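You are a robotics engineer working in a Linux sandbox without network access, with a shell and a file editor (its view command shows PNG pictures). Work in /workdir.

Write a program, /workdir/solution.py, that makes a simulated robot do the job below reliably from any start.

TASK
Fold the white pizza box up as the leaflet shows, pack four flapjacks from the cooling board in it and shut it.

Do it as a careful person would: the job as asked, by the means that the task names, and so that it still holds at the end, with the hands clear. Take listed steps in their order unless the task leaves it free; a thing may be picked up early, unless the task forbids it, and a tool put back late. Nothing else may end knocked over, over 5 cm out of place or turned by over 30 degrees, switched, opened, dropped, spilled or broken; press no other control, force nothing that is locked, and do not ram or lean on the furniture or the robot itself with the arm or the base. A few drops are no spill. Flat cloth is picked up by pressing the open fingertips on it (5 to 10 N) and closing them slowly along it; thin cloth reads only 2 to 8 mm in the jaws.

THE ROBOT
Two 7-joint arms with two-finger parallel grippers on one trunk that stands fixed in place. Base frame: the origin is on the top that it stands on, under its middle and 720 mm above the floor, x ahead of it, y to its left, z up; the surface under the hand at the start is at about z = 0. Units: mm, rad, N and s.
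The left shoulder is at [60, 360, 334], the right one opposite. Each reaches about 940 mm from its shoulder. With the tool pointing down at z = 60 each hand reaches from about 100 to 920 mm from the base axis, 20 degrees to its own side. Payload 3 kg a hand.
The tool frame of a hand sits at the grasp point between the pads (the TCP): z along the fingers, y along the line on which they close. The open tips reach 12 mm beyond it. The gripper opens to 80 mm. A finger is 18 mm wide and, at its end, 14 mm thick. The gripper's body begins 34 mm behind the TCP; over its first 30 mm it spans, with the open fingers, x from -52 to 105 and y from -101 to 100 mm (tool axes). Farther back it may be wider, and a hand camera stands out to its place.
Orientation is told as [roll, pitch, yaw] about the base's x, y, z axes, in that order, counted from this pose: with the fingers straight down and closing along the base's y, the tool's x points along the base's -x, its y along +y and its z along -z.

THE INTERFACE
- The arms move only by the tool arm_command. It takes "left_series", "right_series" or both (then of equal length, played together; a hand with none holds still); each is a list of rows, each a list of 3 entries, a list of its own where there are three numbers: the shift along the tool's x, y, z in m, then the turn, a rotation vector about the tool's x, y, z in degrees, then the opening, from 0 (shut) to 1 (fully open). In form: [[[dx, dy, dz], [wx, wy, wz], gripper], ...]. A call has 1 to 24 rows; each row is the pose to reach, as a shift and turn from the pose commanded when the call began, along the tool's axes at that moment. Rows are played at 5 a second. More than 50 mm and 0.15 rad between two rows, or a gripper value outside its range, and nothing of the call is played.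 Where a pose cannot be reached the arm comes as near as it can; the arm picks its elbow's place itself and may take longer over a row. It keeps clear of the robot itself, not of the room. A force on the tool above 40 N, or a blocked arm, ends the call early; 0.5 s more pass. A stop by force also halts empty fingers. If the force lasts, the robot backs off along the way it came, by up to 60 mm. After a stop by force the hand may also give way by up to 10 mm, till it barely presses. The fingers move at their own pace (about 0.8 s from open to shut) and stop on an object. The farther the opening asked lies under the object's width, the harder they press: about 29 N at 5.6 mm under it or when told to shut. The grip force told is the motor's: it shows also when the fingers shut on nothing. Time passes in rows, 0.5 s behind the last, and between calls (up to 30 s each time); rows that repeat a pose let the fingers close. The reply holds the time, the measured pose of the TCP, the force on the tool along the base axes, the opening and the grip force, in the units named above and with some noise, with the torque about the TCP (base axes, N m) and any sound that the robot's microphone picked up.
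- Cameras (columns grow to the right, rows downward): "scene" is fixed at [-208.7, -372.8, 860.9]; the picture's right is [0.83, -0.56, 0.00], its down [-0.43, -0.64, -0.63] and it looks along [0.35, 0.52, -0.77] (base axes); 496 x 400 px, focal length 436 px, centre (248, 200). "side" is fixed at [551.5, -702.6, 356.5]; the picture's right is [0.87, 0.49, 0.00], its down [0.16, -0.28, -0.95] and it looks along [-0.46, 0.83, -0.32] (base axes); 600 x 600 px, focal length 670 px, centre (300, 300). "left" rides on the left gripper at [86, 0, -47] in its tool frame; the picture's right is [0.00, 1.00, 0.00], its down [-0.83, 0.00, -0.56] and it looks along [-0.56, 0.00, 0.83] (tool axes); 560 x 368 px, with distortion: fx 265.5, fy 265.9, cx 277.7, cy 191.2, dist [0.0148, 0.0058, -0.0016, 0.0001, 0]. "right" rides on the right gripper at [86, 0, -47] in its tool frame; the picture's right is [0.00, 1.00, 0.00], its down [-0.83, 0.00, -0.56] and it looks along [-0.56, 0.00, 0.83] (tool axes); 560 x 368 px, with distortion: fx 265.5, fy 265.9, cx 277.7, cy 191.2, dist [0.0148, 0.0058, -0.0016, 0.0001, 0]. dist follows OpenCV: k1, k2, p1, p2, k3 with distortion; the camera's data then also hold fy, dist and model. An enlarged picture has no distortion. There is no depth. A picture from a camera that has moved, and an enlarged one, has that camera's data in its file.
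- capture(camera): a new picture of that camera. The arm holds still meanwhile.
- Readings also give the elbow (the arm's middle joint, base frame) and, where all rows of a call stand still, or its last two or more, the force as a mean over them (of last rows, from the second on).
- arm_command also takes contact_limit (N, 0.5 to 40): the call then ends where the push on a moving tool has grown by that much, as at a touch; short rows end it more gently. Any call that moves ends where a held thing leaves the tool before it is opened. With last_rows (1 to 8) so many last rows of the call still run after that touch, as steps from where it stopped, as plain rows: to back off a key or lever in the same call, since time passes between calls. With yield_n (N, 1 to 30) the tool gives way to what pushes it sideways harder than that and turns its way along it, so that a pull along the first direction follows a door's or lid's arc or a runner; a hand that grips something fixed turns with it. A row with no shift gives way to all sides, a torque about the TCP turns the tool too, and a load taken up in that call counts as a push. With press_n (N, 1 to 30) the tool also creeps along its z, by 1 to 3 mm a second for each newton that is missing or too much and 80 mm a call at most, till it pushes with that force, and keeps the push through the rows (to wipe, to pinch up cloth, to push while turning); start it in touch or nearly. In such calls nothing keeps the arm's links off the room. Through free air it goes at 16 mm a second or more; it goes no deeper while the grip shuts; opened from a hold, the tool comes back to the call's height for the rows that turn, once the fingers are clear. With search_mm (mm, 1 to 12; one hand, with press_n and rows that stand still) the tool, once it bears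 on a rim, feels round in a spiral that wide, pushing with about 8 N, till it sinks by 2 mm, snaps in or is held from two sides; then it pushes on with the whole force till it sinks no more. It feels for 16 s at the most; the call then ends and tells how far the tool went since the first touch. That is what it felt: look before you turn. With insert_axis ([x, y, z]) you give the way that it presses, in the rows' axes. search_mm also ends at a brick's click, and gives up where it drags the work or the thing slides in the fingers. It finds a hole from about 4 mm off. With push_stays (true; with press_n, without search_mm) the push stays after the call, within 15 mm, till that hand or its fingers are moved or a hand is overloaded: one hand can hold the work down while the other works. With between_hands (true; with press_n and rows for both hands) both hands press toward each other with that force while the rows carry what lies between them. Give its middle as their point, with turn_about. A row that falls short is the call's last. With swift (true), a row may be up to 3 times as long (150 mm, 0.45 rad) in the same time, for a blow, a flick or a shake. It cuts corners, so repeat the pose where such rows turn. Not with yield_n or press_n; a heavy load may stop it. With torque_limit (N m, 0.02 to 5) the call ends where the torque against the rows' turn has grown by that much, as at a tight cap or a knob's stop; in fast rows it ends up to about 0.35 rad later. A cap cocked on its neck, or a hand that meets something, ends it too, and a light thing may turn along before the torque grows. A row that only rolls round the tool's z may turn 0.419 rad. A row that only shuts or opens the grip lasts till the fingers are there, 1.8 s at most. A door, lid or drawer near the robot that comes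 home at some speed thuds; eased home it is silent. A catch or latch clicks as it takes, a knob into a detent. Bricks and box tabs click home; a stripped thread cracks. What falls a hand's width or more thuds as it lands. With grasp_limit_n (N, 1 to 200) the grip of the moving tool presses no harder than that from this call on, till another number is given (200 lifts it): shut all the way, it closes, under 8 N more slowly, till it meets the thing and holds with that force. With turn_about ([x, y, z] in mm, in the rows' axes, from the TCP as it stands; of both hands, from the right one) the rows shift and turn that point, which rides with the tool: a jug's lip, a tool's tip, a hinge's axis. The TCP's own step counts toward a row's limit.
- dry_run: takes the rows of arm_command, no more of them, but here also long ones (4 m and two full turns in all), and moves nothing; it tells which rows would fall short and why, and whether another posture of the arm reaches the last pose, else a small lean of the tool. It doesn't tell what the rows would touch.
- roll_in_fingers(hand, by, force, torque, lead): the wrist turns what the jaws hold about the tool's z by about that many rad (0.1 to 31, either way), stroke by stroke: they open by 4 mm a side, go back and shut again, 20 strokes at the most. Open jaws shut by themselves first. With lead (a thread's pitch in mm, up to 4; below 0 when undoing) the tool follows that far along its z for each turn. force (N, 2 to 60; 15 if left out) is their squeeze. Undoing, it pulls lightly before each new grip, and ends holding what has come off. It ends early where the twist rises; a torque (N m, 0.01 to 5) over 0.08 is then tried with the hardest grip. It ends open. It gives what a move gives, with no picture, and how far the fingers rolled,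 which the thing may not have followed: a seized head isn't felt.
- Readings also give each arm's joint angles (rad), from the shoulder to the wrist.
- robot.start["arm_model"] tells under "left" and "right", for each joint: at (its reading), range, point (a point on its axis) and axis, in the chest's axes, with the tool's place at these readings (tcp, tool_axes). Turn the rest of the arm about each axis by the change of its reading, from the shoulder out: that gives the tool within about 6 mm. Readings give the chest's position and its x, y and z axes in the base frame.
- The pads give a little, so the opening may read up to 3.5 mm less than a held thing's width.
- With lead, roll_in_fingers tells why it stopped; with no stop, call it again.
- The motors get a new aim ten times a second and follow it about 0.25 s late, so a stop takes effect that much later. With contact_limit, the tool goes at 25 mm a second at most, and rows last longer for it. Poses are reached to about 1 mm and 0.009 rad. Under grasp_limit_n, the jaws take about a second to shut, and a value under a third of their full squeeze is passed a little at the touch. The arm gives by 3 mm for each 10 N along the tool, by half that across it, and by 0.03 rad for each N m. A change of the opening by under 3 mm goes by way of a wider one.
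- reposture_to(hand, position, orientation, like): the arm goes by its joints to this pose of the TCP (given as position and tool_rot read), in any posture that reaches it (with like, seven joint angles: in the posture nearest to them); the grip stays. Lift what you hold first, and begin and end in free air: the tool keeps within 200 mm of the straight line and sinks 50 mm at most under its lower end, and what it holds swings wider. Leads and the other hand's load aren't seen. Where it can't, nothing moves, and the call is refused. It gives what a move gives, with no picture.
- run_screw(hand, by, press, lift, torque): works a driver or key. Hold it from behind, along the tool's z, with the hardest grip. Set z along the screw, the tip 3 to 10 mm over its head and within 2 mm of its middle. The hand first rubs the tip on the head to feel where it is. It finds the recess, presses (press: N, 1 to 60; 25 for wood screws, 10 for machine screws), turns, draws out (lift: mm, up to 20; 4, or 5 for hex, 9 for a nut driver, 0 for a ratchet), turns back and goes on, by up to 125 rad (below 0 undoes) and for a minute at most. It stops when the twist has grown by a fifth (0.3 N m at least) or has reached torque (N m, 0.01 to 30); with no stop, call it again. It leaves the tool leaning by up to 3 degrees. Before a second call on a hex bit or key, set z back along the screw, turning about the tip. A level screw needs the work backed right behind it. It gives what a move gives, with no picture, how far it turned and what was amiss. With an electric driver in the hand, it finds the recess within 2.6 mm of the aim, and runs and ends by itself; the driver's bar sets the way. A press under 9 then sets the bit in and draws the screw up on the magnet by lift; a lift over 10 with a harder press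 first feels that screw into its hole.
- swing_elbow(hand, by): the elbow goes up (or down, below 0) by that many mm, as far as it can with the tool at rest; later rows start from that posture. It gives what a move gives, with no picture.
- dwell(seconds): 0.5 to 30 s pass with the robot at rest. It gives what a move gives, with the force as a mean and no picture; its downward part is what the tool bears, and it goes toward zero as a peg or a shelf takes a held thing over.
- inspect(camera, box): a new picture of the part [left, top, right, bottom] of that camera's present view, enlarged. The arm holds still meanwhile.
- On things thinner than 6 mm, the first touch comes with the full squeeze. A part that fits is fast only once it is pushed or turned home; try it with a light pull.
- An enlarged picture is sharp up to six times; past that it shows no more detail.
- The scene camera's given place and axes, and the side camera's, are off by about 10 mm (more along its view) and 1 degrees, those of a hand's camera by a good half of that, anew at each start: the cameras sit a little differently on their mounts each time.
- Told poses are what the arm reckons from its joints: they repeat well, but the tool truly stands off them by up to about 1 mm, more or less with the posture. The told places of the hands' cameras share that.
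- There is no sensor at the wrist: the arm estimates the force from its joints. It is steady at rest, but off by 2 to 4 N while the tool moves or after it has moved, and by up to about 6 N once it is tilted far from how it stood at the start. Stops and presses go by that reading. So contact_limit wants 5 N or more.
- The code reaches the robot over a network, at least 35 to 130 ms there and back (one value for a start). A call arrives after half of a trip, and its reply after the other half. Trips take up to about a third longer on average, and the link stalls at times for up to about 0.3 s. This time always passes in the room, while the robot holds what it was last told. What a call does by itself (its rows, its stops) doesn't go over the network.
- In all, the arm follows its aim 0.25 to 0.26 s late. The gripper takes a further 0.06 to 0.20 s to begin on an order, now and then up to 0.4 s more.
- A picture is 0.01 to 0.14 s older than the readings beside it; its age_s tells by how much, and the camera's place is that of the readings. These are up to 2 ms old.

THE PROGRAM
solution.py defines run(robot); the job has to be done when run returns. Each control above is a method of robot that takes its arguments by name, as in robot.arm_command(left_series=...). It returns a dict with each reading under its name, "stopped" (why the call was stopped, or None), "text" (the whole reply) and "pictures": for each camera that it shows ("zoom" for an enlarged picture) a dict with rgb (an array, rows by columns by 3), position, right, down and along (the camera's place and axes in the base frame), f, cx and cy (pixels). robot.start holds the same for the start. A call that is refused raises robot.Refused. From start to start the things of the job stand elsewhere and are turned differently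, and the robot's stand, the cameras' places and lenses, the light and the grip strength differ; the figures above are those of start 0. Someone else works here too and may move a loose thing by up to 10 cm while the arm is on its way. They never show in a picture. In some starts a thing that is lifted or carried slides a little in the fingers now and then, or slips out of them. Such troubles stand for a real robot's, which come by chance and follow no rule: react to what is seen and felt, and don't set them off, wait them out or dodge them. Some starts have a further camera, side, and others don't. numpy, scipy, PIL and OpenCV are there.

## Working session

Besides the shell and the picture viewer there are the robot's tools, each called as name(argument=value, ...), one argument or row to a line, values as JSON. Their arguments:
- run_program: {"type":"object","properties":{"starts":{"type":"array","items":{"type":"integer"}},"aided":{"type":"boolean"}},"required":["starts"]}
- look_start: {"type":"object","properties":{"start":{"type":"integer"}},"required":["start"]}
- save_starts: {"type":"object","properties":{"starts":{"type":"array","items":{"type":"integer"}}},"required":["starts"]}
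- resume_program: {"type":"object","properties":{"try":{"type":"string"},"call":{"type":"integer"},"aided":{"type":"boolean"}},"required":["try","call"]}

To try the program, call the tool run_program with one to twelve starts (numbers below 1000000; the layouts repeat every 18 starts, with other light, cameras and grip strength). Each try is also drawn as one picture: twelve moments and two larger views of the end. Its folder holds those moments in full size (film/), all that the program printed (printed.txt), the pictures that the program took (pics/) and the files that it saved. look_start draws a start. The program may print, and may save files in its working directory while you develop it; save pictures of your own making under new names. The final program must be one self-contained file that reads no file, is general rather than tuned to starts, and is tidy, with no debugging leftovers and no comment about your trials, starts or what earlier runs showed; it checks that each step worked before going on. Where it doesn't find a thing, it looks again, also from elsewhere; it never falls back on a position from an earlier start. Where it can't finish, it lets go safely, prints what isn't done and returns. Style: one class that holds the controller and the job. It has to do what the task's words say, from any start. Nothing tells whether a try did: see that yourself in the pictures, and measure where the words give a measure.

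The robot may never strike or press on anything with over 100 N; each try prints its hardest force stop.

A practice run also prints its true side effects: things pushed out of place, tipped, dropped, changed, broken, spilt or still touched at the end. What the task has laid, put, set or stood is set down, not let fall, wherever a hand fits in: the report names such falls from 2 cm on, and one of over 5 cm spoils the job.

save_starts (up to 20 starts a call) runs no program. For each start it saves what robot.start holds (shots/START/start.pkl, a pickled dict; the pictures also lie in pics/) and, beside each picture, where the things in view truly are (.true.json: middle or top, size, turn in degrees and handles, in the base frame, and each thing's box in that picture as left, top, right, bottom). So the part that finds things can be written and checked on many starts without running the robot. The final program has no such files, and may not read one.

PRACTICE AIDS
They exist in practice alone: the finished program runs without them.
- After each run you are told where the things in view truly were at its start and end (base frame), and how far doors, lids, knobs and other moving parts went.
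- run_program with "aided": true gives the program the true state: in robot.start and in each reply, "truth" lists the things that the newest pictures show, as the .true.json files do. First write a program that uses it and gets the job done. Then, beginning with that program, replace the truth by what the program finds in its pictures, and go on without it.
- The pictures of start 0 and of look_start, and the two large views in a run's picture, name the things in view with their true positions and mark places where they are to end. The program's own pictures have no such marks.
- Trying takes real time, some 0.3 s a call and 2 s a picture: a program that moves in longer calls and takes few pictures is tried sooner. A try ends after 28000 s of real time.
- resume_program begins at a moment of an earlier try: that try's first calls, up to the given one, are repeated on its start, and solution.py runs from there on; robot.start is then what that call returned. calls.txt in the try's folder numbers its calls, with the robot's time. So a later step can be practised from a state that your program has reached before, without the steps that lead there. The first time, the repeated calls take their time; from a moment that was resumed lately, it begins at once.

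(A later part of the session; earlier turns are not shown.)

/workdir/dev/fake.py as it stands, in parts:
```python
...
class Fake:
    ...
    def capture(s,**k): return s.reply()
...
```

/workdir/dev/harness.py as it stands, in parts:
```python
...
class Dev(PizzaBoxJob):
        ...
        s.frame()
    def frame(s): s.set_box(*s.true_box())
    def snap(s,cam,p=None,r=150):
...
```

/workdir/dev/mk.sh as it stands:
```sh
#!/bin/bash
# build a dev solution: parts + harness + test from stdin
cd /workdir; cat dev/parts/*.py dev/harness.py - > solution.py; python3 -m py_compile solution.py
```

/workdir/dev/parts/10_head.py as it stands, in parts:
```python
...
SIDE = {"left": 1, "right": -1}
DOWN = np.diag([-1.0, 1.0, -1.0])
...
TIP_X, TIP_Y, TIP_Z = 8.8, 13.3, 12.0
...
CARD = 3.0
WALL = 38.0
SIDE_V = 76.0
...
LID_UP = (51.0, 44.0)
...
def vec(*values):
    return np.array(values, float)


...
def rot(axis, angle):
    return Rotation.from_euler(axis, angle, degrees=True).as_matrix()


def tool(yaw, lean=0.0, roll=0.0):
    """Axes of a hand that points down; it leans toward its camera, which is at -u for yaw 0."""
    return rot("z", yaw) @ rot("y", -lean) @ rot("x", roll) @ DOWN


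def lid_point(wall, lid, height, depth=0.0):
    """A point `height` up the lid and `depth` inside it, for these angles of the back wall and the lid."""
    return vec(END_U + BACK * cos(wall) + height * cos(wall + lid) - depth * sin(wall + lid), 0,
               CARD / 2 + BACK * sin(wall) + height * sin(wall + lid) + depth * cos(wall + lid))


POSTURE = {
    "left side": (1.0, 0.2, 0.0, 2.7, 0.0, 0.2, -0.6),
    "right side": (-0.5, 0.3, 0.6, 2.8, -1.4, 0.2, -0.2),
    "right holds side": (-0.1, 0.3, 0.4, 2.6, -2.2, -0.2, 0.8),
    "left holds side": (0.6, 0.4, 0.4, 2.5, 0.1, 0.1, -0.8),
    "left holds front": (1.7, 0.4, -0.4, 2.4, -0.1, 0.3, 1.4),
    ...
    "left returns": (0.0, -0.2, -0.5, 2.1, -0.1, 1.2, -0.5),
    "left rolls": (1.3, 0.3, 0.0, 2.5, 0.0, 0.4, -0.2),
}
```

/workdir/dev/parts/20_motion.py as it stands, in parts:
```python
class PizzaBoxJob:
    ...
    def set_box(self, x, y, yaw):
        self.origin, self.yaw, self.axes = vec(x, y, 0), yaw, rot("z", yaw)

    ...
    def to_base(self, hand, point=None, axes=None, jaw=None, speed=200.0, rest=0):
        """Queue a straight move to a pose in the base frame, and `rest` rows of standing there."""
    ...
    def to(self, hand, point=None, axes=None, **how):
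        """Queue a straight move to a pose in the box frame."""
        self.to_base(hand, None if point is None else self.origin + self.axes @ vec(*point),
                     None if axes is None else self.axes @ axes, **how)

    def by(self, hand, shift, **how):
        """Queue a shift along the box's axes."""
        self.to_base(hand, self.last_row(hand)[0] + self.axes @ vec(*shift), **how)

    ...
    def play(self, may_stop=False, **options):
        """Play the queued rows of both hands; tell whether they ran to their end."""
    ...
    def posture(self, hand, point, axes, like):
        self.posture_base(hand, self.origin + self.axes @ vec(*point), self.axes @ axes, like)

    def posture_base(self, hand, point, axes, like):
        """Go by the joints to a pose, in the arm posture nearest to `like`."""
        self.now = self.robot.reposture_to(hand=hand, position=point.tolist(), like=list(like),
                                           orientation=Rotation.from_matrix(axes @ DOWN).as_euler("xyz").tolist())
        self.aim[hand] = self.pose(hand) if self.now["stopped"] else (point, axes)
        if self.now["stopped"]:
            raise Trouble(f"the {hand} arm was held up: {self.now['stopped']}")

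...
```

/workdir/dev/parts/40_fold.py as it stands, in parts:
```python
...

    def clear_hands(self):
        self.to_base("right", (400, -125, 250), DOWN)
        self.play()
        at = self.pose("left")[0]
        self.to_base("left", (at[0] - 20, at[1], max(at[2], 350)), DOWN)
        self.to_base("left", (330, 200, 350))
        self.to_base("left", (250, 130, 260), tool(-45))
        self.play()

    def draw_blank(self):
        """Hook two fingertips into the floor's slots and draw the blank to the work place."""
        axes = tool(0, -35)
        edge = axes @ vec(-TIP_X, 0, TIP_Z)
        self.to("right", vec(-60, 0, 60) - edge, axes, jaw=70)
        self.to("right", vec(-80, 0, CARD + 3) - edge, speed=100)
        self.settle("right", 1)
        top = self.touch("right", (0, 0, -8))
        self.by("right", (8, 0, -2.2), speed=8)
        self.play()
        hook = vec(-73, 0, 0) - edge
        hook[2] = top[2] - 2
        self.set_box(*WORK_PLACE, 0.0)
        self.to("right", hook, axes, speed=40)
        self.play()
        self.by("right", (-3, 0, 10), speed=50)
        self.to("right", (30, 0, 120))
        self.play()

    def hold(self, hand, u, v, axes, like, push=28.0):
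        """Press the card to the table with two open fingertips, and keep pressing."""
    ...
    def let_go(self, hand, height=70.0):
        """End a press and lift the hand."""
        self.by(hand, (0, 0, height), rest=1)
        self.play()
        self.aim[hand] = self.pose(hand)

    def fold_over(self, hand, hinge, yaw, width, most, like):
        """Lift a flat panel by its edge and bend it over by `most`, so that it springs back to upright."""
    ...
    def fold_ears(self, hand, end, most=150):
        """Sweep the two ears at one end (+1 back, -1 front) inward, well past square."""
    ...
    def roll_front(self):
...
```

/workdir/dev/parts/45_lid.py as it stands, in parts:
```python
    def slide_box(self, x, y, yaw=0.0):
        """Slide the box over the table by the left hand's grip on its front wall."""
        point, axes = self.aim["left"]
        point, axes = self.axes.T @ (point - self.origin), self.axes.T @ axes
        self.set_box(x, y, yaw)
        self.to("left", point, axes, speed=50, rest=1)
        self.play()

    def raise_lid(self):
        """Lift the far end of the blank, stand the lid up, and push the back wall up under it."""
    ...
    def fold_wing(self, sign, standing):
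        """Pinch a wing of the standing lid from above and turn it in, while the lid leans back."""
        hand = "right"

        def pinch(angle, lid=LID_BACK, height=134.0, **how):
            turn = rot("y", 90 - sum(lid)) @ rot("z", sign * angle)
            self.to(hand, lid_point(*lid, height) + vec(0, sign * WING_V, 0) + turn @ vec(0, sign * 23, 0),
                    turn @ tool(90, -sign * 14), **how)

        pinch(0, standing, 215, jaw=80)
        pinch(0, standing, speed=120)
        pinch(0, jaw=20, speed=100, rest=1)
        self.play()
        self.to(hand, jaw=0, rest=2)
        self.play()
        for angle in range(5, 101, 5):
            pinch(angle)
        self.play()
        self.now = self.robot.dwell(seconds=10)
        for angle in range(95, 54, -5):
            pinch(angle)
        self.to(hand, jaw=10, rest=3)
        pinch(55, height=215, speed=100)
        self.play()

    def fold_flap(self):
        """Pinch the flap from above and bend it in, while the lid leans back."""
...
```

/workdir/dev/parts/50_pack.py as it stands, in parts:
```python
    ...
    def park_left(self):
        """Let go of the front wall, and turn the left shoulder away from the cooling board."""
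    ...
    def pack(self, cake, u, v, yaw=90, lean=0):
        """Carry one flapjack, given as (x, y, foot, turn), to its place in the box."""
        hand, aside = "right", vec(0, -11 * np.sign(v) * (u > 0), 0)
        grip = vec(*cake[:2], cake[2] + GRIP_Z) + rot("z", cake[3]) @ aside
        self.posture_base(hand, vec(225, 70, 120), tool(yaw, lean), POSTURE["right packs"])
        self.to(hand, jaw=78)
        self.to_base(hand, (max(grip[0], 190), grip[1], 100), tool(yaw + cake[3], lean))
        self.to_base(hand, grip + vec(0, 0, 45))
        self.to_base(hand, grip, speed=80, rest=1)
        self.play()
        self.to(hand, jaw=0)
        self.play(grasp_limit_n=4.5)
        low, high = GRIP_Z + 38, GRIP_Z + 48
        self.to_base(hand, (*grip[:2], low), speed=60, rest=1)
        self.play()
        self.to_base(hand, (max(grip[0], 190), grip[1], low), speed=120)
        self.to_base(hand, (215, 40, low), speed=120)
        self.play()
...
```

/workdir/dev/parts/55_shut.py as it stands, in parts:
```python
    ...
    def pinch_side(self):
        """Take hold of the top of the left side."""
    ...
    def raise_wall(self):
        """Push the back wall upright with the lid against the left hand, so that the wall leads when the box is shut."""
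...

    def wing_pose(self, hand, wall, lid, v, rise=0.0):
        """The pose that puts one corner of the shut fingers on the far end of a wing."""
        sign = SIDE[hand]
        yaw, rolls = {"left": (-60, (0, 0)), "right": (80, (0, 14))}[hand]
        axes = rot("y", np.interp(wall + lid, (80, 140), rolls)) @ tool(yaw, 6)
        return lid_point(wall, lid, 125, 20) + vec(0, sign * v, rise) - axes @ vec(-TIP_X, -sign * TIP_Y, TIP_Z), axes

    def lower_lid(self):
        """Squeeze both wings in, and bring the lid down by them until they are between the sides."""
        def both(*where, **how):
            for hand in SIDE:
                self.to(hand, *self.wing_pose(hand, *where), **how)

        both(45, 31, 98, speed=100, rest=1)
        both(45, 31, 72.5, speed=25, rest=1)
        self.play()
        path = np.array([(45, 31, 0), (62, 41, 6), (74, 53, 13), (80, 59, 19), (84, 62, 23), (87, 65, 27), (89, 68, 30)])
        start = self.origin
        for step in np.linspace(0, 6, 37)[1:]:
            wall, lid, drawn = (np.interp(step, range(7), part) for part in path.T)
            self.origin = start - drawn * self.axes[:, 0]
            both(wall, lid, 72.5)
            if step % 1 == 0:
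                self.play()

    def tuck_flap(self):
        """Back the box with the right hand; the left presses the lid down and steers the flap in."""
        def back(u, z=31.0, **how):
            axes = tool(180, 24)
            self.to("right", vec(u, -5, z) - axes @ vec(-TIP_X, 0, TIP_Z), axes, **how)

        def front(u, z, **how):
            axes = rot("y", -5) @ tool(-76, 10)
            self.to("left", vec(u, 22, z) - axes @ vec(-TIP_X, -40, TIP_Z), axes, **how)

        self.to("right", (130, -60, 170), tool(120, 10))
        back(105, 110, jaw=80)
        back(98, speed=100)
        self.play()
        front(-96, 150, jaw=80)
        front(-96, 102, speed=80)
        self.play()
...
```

View /tmp/a.png

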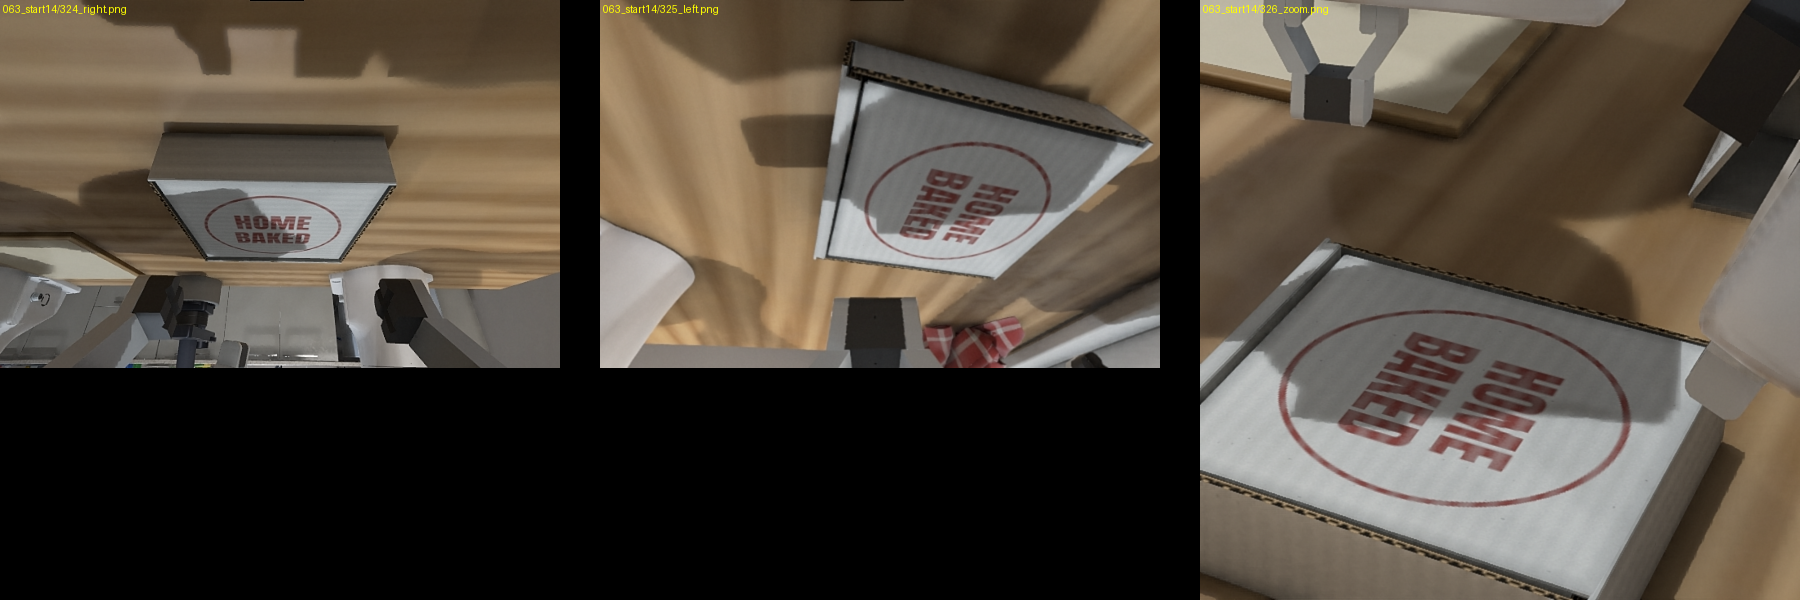

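```bash
cd /workdir/dev; cp -r parts parts_v1; python3 - <<'E'
p='parts/10_head.py'; s=open(p).read()
s=s.replace('''    "left rolls"''','''    "right clicks": (0.0, 0.1, 0.4, 2.8, -2.4, -0.2, 1.3),
    "right turns": (-0.5, 0.5, 0.8, 2.6, -1.3, 0.4, -0.5),
    "right wings": (-1.3, 0.6, 1.7, 2.4, -0.7, 1.0, -0.8),
    "right shuts": (-1.2, 0.5, 1.4, 2.4, -0.6, 0.6, -0.8),
    "left shuts": (0.6, 0.4, 0.1, 2.0, -0.2, 0.6, -0.2),
    "left rolls"''')
open(p,'w').write(s)

p='parts/40_fold.py'; s=open(p).read()
a=s.index('    def clear_hands'); b=s.index('    def draw_blank')
s=s[:a]+s[b:]
s=s.replace('''        self.to("right", vec(-80, 0, CARD + 3) - edge, speed=100)
''','''        self.locate("slots")
        self.to("right", vec(-80, 0, CARD + 3) - edge, axes, speed=100)
''')
s+='''
    def click_tabs(self):
        """Press on the rolled wall, which the left jaws guide, until its tabs click into the slots."""
        self.let_go("right", 80)
        self.to("right", (100, -60, 110), tool(180), jaw=0)
        self.to("right", (90, -100, 110), tool(90, 12))
        self.play()
        self.posture("right", (60, -100, 110), tool(90, 12), POSTURE["right holds side"])
        self.to("right", (-78, -100, 90))
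        self.play()
        self.posture("right", (-78, -80, 80), tool(90, 12), POSTURE["right clicks"])
        self.to("right", (-78, -64, 60))
        self.play()
        self.to("left", jaw=9.2, rest=3)
        self.play()
        self.to("right", rest=7)
        self.play(press_n=26, push_stays=True)
        self.to("left", jaw=0, rest=3)
        self.play()
        self.let_go("right", 30)

'''
open(p,'w').write(s)

p='parts/45_lid.py'; s=open(p).read()
s=s.replace('range(5, 101, 5)','range(7, 98, 5)').replace('range(95, 54, -5)','range(90, 54, -5)')
open(p,'w').write(s)

p='parts/55_shut.py'; s=open(p).read()
a=s.index('    def wing_pose'); b=s.index('    def tuck_flap')
s=s[:a]+'''    def lower_lid(self):
        """Squeeze both wings in, and draw the lid forward and down by them until they are between the sides."""
        def pose(hand, wall, lid, v, depth=20.0, rise=0.0):
            sign, axes = SIDE[hand], tool({"left": -60, "right": 80}[hand], 6)
            corner = lid_point(wall, lid, 128, depth) + vec(0, sign * v, rise)
            return corner - axes @ vec(-TIP_X, -sign * TIP_Y, TIP_Z), axes

        def both(*where, **how):
            for hand in SIDE:
                self.to(hand, *pose(hand, *where), **how)

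        for hand in ("right", "left"):
            self.posture(hand, *pose(hand, 45, 31, 104, -10, 70), POSTURE[hand + " shuts"])
        both(45, 31, 104, -10, speed=100)
        both(45, 31, 84, -10, speed=50)
        both(53, 36, 84, 15, speed=50, rest=1)
        both(53, 36, 72.5, speed=20, rest=1)
        self.play()
        path = np.array([(53, 36, 0), (62, 41, 6), (74, 53, 13), (80, 59, 19), (84, 62, 23), (87, 65, 27), (89, 68, 30)])
        start = self.origin
        for step in np.linspace(0, 6, 25)[1:]:
            wall, lid, drawn = (np.interp(step, range(7), part) for part in path.T)
            self.origin = start - drawn * self.axes[:, 0]
            both(wall, lid, 72.5)
            if step % 2 == 0:
                self.play()
        self.origin = self.origin + 6 * self.axes[:, 0]
        for hand, sign in SIDE.items():
            self.by(hand, (0, sign * 8, 0), speed=10)
            self.by(hand, (0, sign * 25, 0), speed=60)
            self.by(hand, (30, 0, 90))
        self.play()

'''+s[b:]
open(p,'w').write(s)

open('parts/60_job.py','w').write('''
    # ---- the job ----

    def lay_out(self):
        self.to_base("right", (400, -125, 250), DOWN)
        self.to_base("right", (340, -80, 240), tool(80, -25))
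        self.locate("first")
        self.to_base("right", (340, -125, 200), tool(0, -35))
        self.locate("second")
        self.draw_blank()

    def fold_sides(self):
        self.to("right", (40, 10, 190), tool(90, -20))
        self.locate("flat")
        self.hold("right", 15, -50, tool(90, 12), POSTURE["right holds side"])
        at = self.pose("left")[0]
        self.to_base("left", (at[0] - 20, at[1], max(at[2], 350)), DOWN)
        self.to_base("left", (330, 200, 350))
        self.to_base("left", (250, 130, 260), tool(-45))
        self.play()
        self.fold_over("left", (-30, SIDE_V), -90, WALL, 153, POSTURE["left side"])
        self.let_go("right", 50)
        self.to("right", (50, -80, 140), tool(90))
        self.locate("left side")
        self.to("right", (50, -130, 70), tool(90))
        self.play()
        self.hold("left", 10, 38, tool(-90, 12), POSTURE["left holds side"])
        self.fold_over("right", (50, -SIDE_V), 90, WALL, 153, POSTURE["right side"])
        self.let_go("left")
        self.to("left", (-90, 30, 90), tool(-90))
        self.to("right", (70, -80, 140), tool(90))
        self.locate("right side")

    def fold_all_ears(self):
        self.hold("left", -100, 0, tool(0, 10), POSTURE["left holds front"], 15)
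        self.to("right", (110, -40, 80), tool(180))
        self.play()
        self.posture("right", (110, -30, 75), tool(180), POSTURE["right ears"])
        self.fold_ears("right", 1)
        self.to("right", (110, 0, 120), tool(180, -5), jaw=80)
        self.locate("back ears")
        self.hold("right", 160, 0, tool(180), POSTURE["right holds back"], 15)
        self.let_go("left", 60)
        self.fold_ears("left", -1)
        self.to("left", (-180, 0, 70), tool(-90), jaw=0)
        self.play()
        self.let_go("right")
        self.to("right", (40, -12, 130), tool(180, -5), jaw=80)
        self.locate("front ears")

    def fold_front(self):
        self.hold("right", 57, -12, tool(180, 15), POSTURE["right holds back"])
        self.roll_front()
        self.click_tabs()

    def fold_lid(self):
        self.by("right", (0, 0, 30))
        self.to("right", (70, -110, 110))
        self.play()
        self.posture("right", (110, -90, 110), tool(100), POSTURE["right turns"])
        self.locate("front")
        self.to("right", (200, -40, 110), tool(170))
        self.play()
        self.posture("right", (200, -40, 110), tool(170), POSTURE["right holds back"])
        self.slide_box(258, -130)
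        self.raise_lid()
        self.to("right", (250, -20, 150), tool(160, 10))
        self.to("right", (250, -40, 260), tool(110))
        self.play()
        self.posture("right", (240, -50, 270), tool(90), POSTURE["right wings"])
        self.slide_box(335, -140, -5)
        self.locate("lid up", False)

    def fold_tucks(self):
        self.fold_wing(-1, LID_UP)
        self.by("right", (40, 0, 30))
        self.play()
        self.slide_box(320, -160, -20)
        self.fold_wing(1, (46, 28))
        self.fold_flap()

    def pack_all(self):
        self.by("right", (-60, 0, 70))
        self.play()
        self.slide_box(330, -110)
        self.park_left()
        self.to_base("right", (350, -50, 260))
        self.play()
        self.posture_base("right", vec(260, 30, 200), tool(90, 10), POSTURE["right packs"])
        self.to("right", (0, 40, 170), tool(90, -20), jaw=80)
        self.locate("empty")
        for cake, place in zip(self.find_cakes(), ((-19, -26), (-19, 26), (37, -26), (37, 26, 90, 10))):
            self.pack(cake, *place)
            self.to("right", (0, 40, 170), tool(90, -20), jaw=80)
            self.play(grasp_limit_n=200)
            self.locate("packed")

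    def shut(self):
        self.to("right", (100, -40, 250), tool(120), jaw=0)
        self.play()
        self.posture("right", (180, -40, 250), tool(170, 10), POSTURE["right holds back"])
        self.pinch_side()
        self.slide_box(255, -130)
        self.raise_wall()
        self.to("right", (225, 20, 260), tool(150, 10))
        self.to("right", (220, -130, 270), tool(90))
        self.play()
        self.slide_box(392, -170)
        self.to("left", jaw=30, rest=3)
        self.by("left", (0, 0, 60))
        self.to("left", (-20, 110, 260), tool(-60, 6), jaw=0)
        self.locate("standing")
        self.lower_lid()
        self.locate("lowered")
        self.tuck_flap()
        self.to("left", (-100, 120, 200), tool(-60))
        self.play()
        self.to("right", (30, 0, 170), tool(170, -15))
        self.locate("shut")

    def run(self):
        for step in (self.lay_out, self.fold_sides, self.fold_all_ears, self.fold_front, self.fold_lid,
                     self.fold_tucks, self.pack_all, self.shut):
            step()
''')

p='harness.py'; s=open(p).read()
s=s.replace("    def frame(s):","""    def keep(s,name):
        s.play(); r=s.robot.capture(camera='right')
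        if not hasattr(s,'fake'): pickle.dump(r,open('look_%03d_%s.pkl'%(s.robot.n,name.replace(' ','_')),'wb'))
        return r
    def locate(s,name,use=True):
        s.keep(name)
        if use and not hasattr(s,'fake'):
            o,y=s.origin,s.yaw; s.frame(); print('   located',name,(s.axes.T@(s.origin-o))[:2],'%.1f'%(s.yaw-y))
        elif name=='first': s.set_box(150,-125,0)
    def find_cakes(s):
        s.to_base('right',(230,40,170),tool(90,0)); r=s.keep('cakes')
        if hasattr(s,'fake'): return [(202,134,8,7),(202,226,8,-1),(98,134,8,3),(98,226,8,6)]
        c=[(*t['centre'][:2],8,t['yaw']+90) for t in r['truth'] if t['name']=='flapjack']
        return sorted(c,key=lambda k:-3*k[0]+k[1])
    def frame(s):""")
open(p,'w').write(s)
p='parts/50_pack.py'; s=open(p).read()
s=s.replace('''        self.to_base(hand, grip, speed=80, rest=1)
''','''        self.locate("near", False)
        self.to_base(hand, grip, speed=80, rest=1)
''')
open(p,'w').write(s)
E
./mk.sh <<'E'
def test(j): j.run()
E
time python3 fake.py 1 14 | cut -c1-170
```

```text
   9 keep 841 r  arms 99   | world 20 right_hand w_bracket | j4 0.05  [ 0.85 -0.05  0.36  2.99  1.    0.71  0.28]
  10 draw_blank 224 r  arms 99   | world 8 right_hand w_bracket | j4 0.07  [0.89 0.24 0.41 2.91 1.23 0.52 0.07]
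  75 keep 841 r  arms 69 left_bbox right_bbox | world 99   | j6 0.01 ERR 18 [ 1.08  0.32 -0.69  2.35 -2.76 -0.57  1.66]
  76 fold_sides 685 r  arms 99   | world 99   | j6 0.02  [ 0.78  0.41 -0.54  2.4  -2.63 -0.44  1.37]
 217 roll_front 352 l  arms 10 left_nub right_l5c | world 34 left_hand w_bracket | j4 0.49  [ 1.22  0.25  0.02  2.55 -0.01  0.34 -0.32]
 221 roll_front 357 l  arms 14 left_hand right_bbox | world 37 left_hand w_bracket | j4 0.49  [ 1.16  0.35  0.    2.49 -0.01  0.3  -0.41]
 222 roll_front 364 l  arms 12 left_hand right_bbox | world 72 left_hand w_bracket | j4 0.55  [ 1.15  0.38  0.    2.48 -0.    0.28 -0.41]
 224 roll_front 364 l  arms 11 left_hand right_bbox | world 66 left_hand w_table | j4 0.56  [ 1.15  0.42  0.    2.47 -0.    0.26 -0.42]
 225 roll_front 364 l  arms 10 left_hand right_bbox | world 57 left_hand w_table | j4 0.57  [ 1.15  0.44  0.    2.46 -0.01  0.24 -0.41]
 226 roll_front 366 l  arms 9 left_hand right_bbox | world 55 left_hand w_table | j4 0.57  [ 1.15  0.45  0.    2.46 -0.01  0.23 -0.41]
 227 roll_front 368 l  arms 9 left_hand right_bbox | world 55 left_hand w_table | j4 0.57  [ 1.16  0.45  0.    2.47 -0.01  0.23 -0.4 ]
 229 roll_front 370 l  arms 10 left_hand right_bbox | world 63 left_bbox w_table | j4 0.57  [ 1.16  0.45  0.    2.47 -0.01  0.23 -0.4 ]
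 230 let_go 252 r  arms 9 left_nub right_bbox | world 78 right_cam w_table | j4 0.50  [-0.86  0.75  1.31  2.54 -0.83  0.87 -1.98]
 236 click_tabs 378 r POST arms 43 left_nub right_hand | world 99   | j6 0.08  [ 0.42  0.29 -0.24  2.41 -2.54 -0.49  1.22]
 249 fold_lid 718 r  arms 22 left_l7 right_bbox | world 99   | j6 0.09  [ 0.21  0.3  -0.03  2.36 -2.67 -0.49  1.33]
 252 fold_lid 719 r POST arms 37 left_nub right_hand | world 99   | j6 0.09  [-1.    0.26  1.29  2.69 -0.61  0.45 -0.91]
 290 raise_lid 438 r  arms 45 left_hand right_bbox | world 9 right_cam w_table | j4 0.60  [-0.73  0.92  1.11  2.44 -0.71  0.99 -2.1 ]
 568 lower_lid 610 l  arms 73 left_bbox right_bbox | world 44 left_l5c w_leaflet | j4 0.04  [ 0.77  0.31  0.21  2.38 -0.16  0.36  0.06]
 568 lower_lid 610 r  arms 73 left_bbox right_bbox | world 44 left_l5c w_leaflet | j4 0.04  [-1.81  0.32  1.84  2.99 -0.79  0.3  -0.59]
 571 lower_lid 610 l  arms 73 left_bbox right_bbox | world 51 left_l5c w_leaflet | j4 0.00  [ 0.82  0.35  0.18  2.4  -0.2   0.29  0.13]
 571 lower_lid 610 r  arms 73 left_bbox right_bbox | world 51 left_l5c w_leaflet | j4 0.00  [-1.6   0.19  1.65  3.04 -0.75  0.13 -0.6 ]
 573 lower_lid 616 l  arms 77 left_bbox right_bbox | world 41 left_hand w_leaflet | j4 0.00  [ 0.68  0.1   0.26  2.45 -0.03  0.49 -0.08]
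 573 lower_lid 616 r  arms 77 left_bbox right_bbox | world 41 left_hand w_leaflet | j4 0.00  [-2.11  0.74  2.05  2.97 -0.86  0.75 -0.63]
time 611
real	0m8.552s
user	0m7.645s
sys	0m0.173s
```

```bash
cd /workdir/dev; python3 - <<'E'
p='parts/60_job.py'; s=open(p).read()
s=s.replace('''        self.to("right", (50, -80, 140), tool(90))
        self.locate("left side")
        self.to("right", (50, -130, 70), tool(90))
        self.play()
''','''        self.to("right", (50, -130, 70), tool(90))
        self.play()
        self.posture("right", (70, -110, 140), tool(90), POSTURE["right turns"])
        self.locate("left side")
''').replace("slide_box(392, -170)","slide_box(408, -172)")
open(p,'w').write(s)
E
./mk.sh <<'E'
def test(j): j.run()
E
python3 fake.py 1 14 | cut -c1-170 | grep -v roll_front
```

```text
   9 keep 841 r  arms 99   | world 20 right_hand w_bracket | j4 0.05  [ 0.85 -0.05  0.36  2.99  1.    0.71  0.28]
  10 draw_blank 224 r  arms 99   | world 8 right_hand w_bracket | j4 0.07  [0.89 0.24 0.41 2.91 1.23 0.52 0.07]
 232 let_go 252 r  arms 9 left_nub right_bbox | world 78 right_cam w_table | j4 0.50  [-0.86  0.75  1.31  2.54 -0.83  0.87 -1.98]
 238 click_tabs 378 r POST arms 43 left_nub right_hand | world 99   | j6 0.08  [ 0.42  0.29 -0.24  2.41 -2.54 -0.49  1.22]
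 251 fold_lid 718 r  arms 22 left_l7 right_bbox | world 99   | j6 0.09  [ 0.21  0.3  -0.03  2.36 -2.67 -0.49  1.33]
 254 fold_lid 719 r POST arms 37 left_nub right_hand | world 99   | j6 0.09  [-1.    0.26  1.29  2.69 -0.61  0.45 -0.91]
 292 raise_lid 438 r  arms 45 left_hand right_bbox | world 9 right_cam w_table | j4 0.60  [-0.73  0.92  1.11  2.44 -0.71  0.99 -2.1 ]
 559 lower_lid 597 r POST arms 98 left_l6b right_l5c | world -1 right_hand w_frame | j4 0.52  [-1.39  0.48  1.53  2.31 -0.51  0.85 -0.91]
 566 lower_lid 602 l  arms 73 left_bbox right_bbox | world -1 right_hand w_frame | j4 0.50  [ 0.6   0.4   0.19  2.   -0.07  0.65 -0.22]
 566 lower_lid 602 r  arms 73 left_bbox right_bbox | world -1 right_hand w_frame | j4 0.50  [-1.39  0.43  1.52  2.53 -0.57  0.63 -0.8 ]
 571 lower_lid 610 l  arms 73 left_bbox right_bbox | world 33 left_l5c w_leaflet | j4 0.09  [ 0.76  0.33  0.2   2.34 -0.15  0.37  0.03]
 571 lower_lid 610 r  arms 73 left_bbox right_bbox | world 33 left_l5c w_leaflet | j4 0.09  [-1.71  0.32  1.75  2.95 -0.76  0.31 -0.62]
 573 lower_lid 610 l  arms 73 left_bbox right_bbox | world 40 left_l5c w_leaflet | j4 0.04  [ 0.8   0.37  0.18  2.37 -0.19  0.31  0.09]
 573 lower_lid 610 r  arms 73 left_bbox right_bbox | world 40 left_l5c w_leaflet | j4 0.04  [-1.48  0.19  1.54  3.   -0.69  0.14 -0.66]
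 575 lower_lid 616 l  arms 77 left_bbox right_bbox | world 39 left_hand w_leaflet | j4 0.02  [ 0.66  0.12  0.25  2.41 -0.04  0.5  -0.1 ]
 575 lower_lid 616 r  arms 77 left_bbox right_bbox | world 39 left_hand w_leaflet | j4 0.02  [-2.09  0.66  2.05  2.93 -0.79  0.7  -0.69]
time 613
```

```bash
cd /workdir/dev; python3 - <<'E'
p='parts/60_job.py'; s=open(p).read()
s=s.replace("slide_box(408, -172)","slide_box(392, -170)")
open(p,'w').write(s)
p='parts/55_shut.py'; s=open(p).read()
s=s.replace('''            sign, axes = SIDE[hand], tool({"left": -60, "right": 80}[hand], 6)
''','''            sign = SIDE[hand]
            axes = tool(-60, 6) if hand == "left" else rot("y", np.interp(wall + lid, (80, 140), (0, 14))) @ tool(80, 6)
''').replace(", -10, ",", -4, ")
open(p,'w').write(s)
E
./mk.sh <<'E'
def test(j): j.run()
E
python3 fake.py 1 14 | cut -c1-170 | grep -v roll_front | tail -n 4
```

```text
 251 fold_lid 719 r  arms 22 left_l7 right_bbox | world 99   | j6 0.09  [ 0.21  0.3  -0.03  2.36 -2.67 -0.49  1.33]
 254 fold_lid 720 r POST arms 37 left_nub right_hand | world 99   | j6 0.09  [-1.    0.26  1.29  2.69 -0.61  0.45 -0.91]
 292 raise_lid 438 r  arms 45 left_hand right_bbox | world 9 right_cam w_table | j4 0.60  [-0.73  0.92  1.11  2.44 -0.71  0.99 -2.1 ]
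time 613
```

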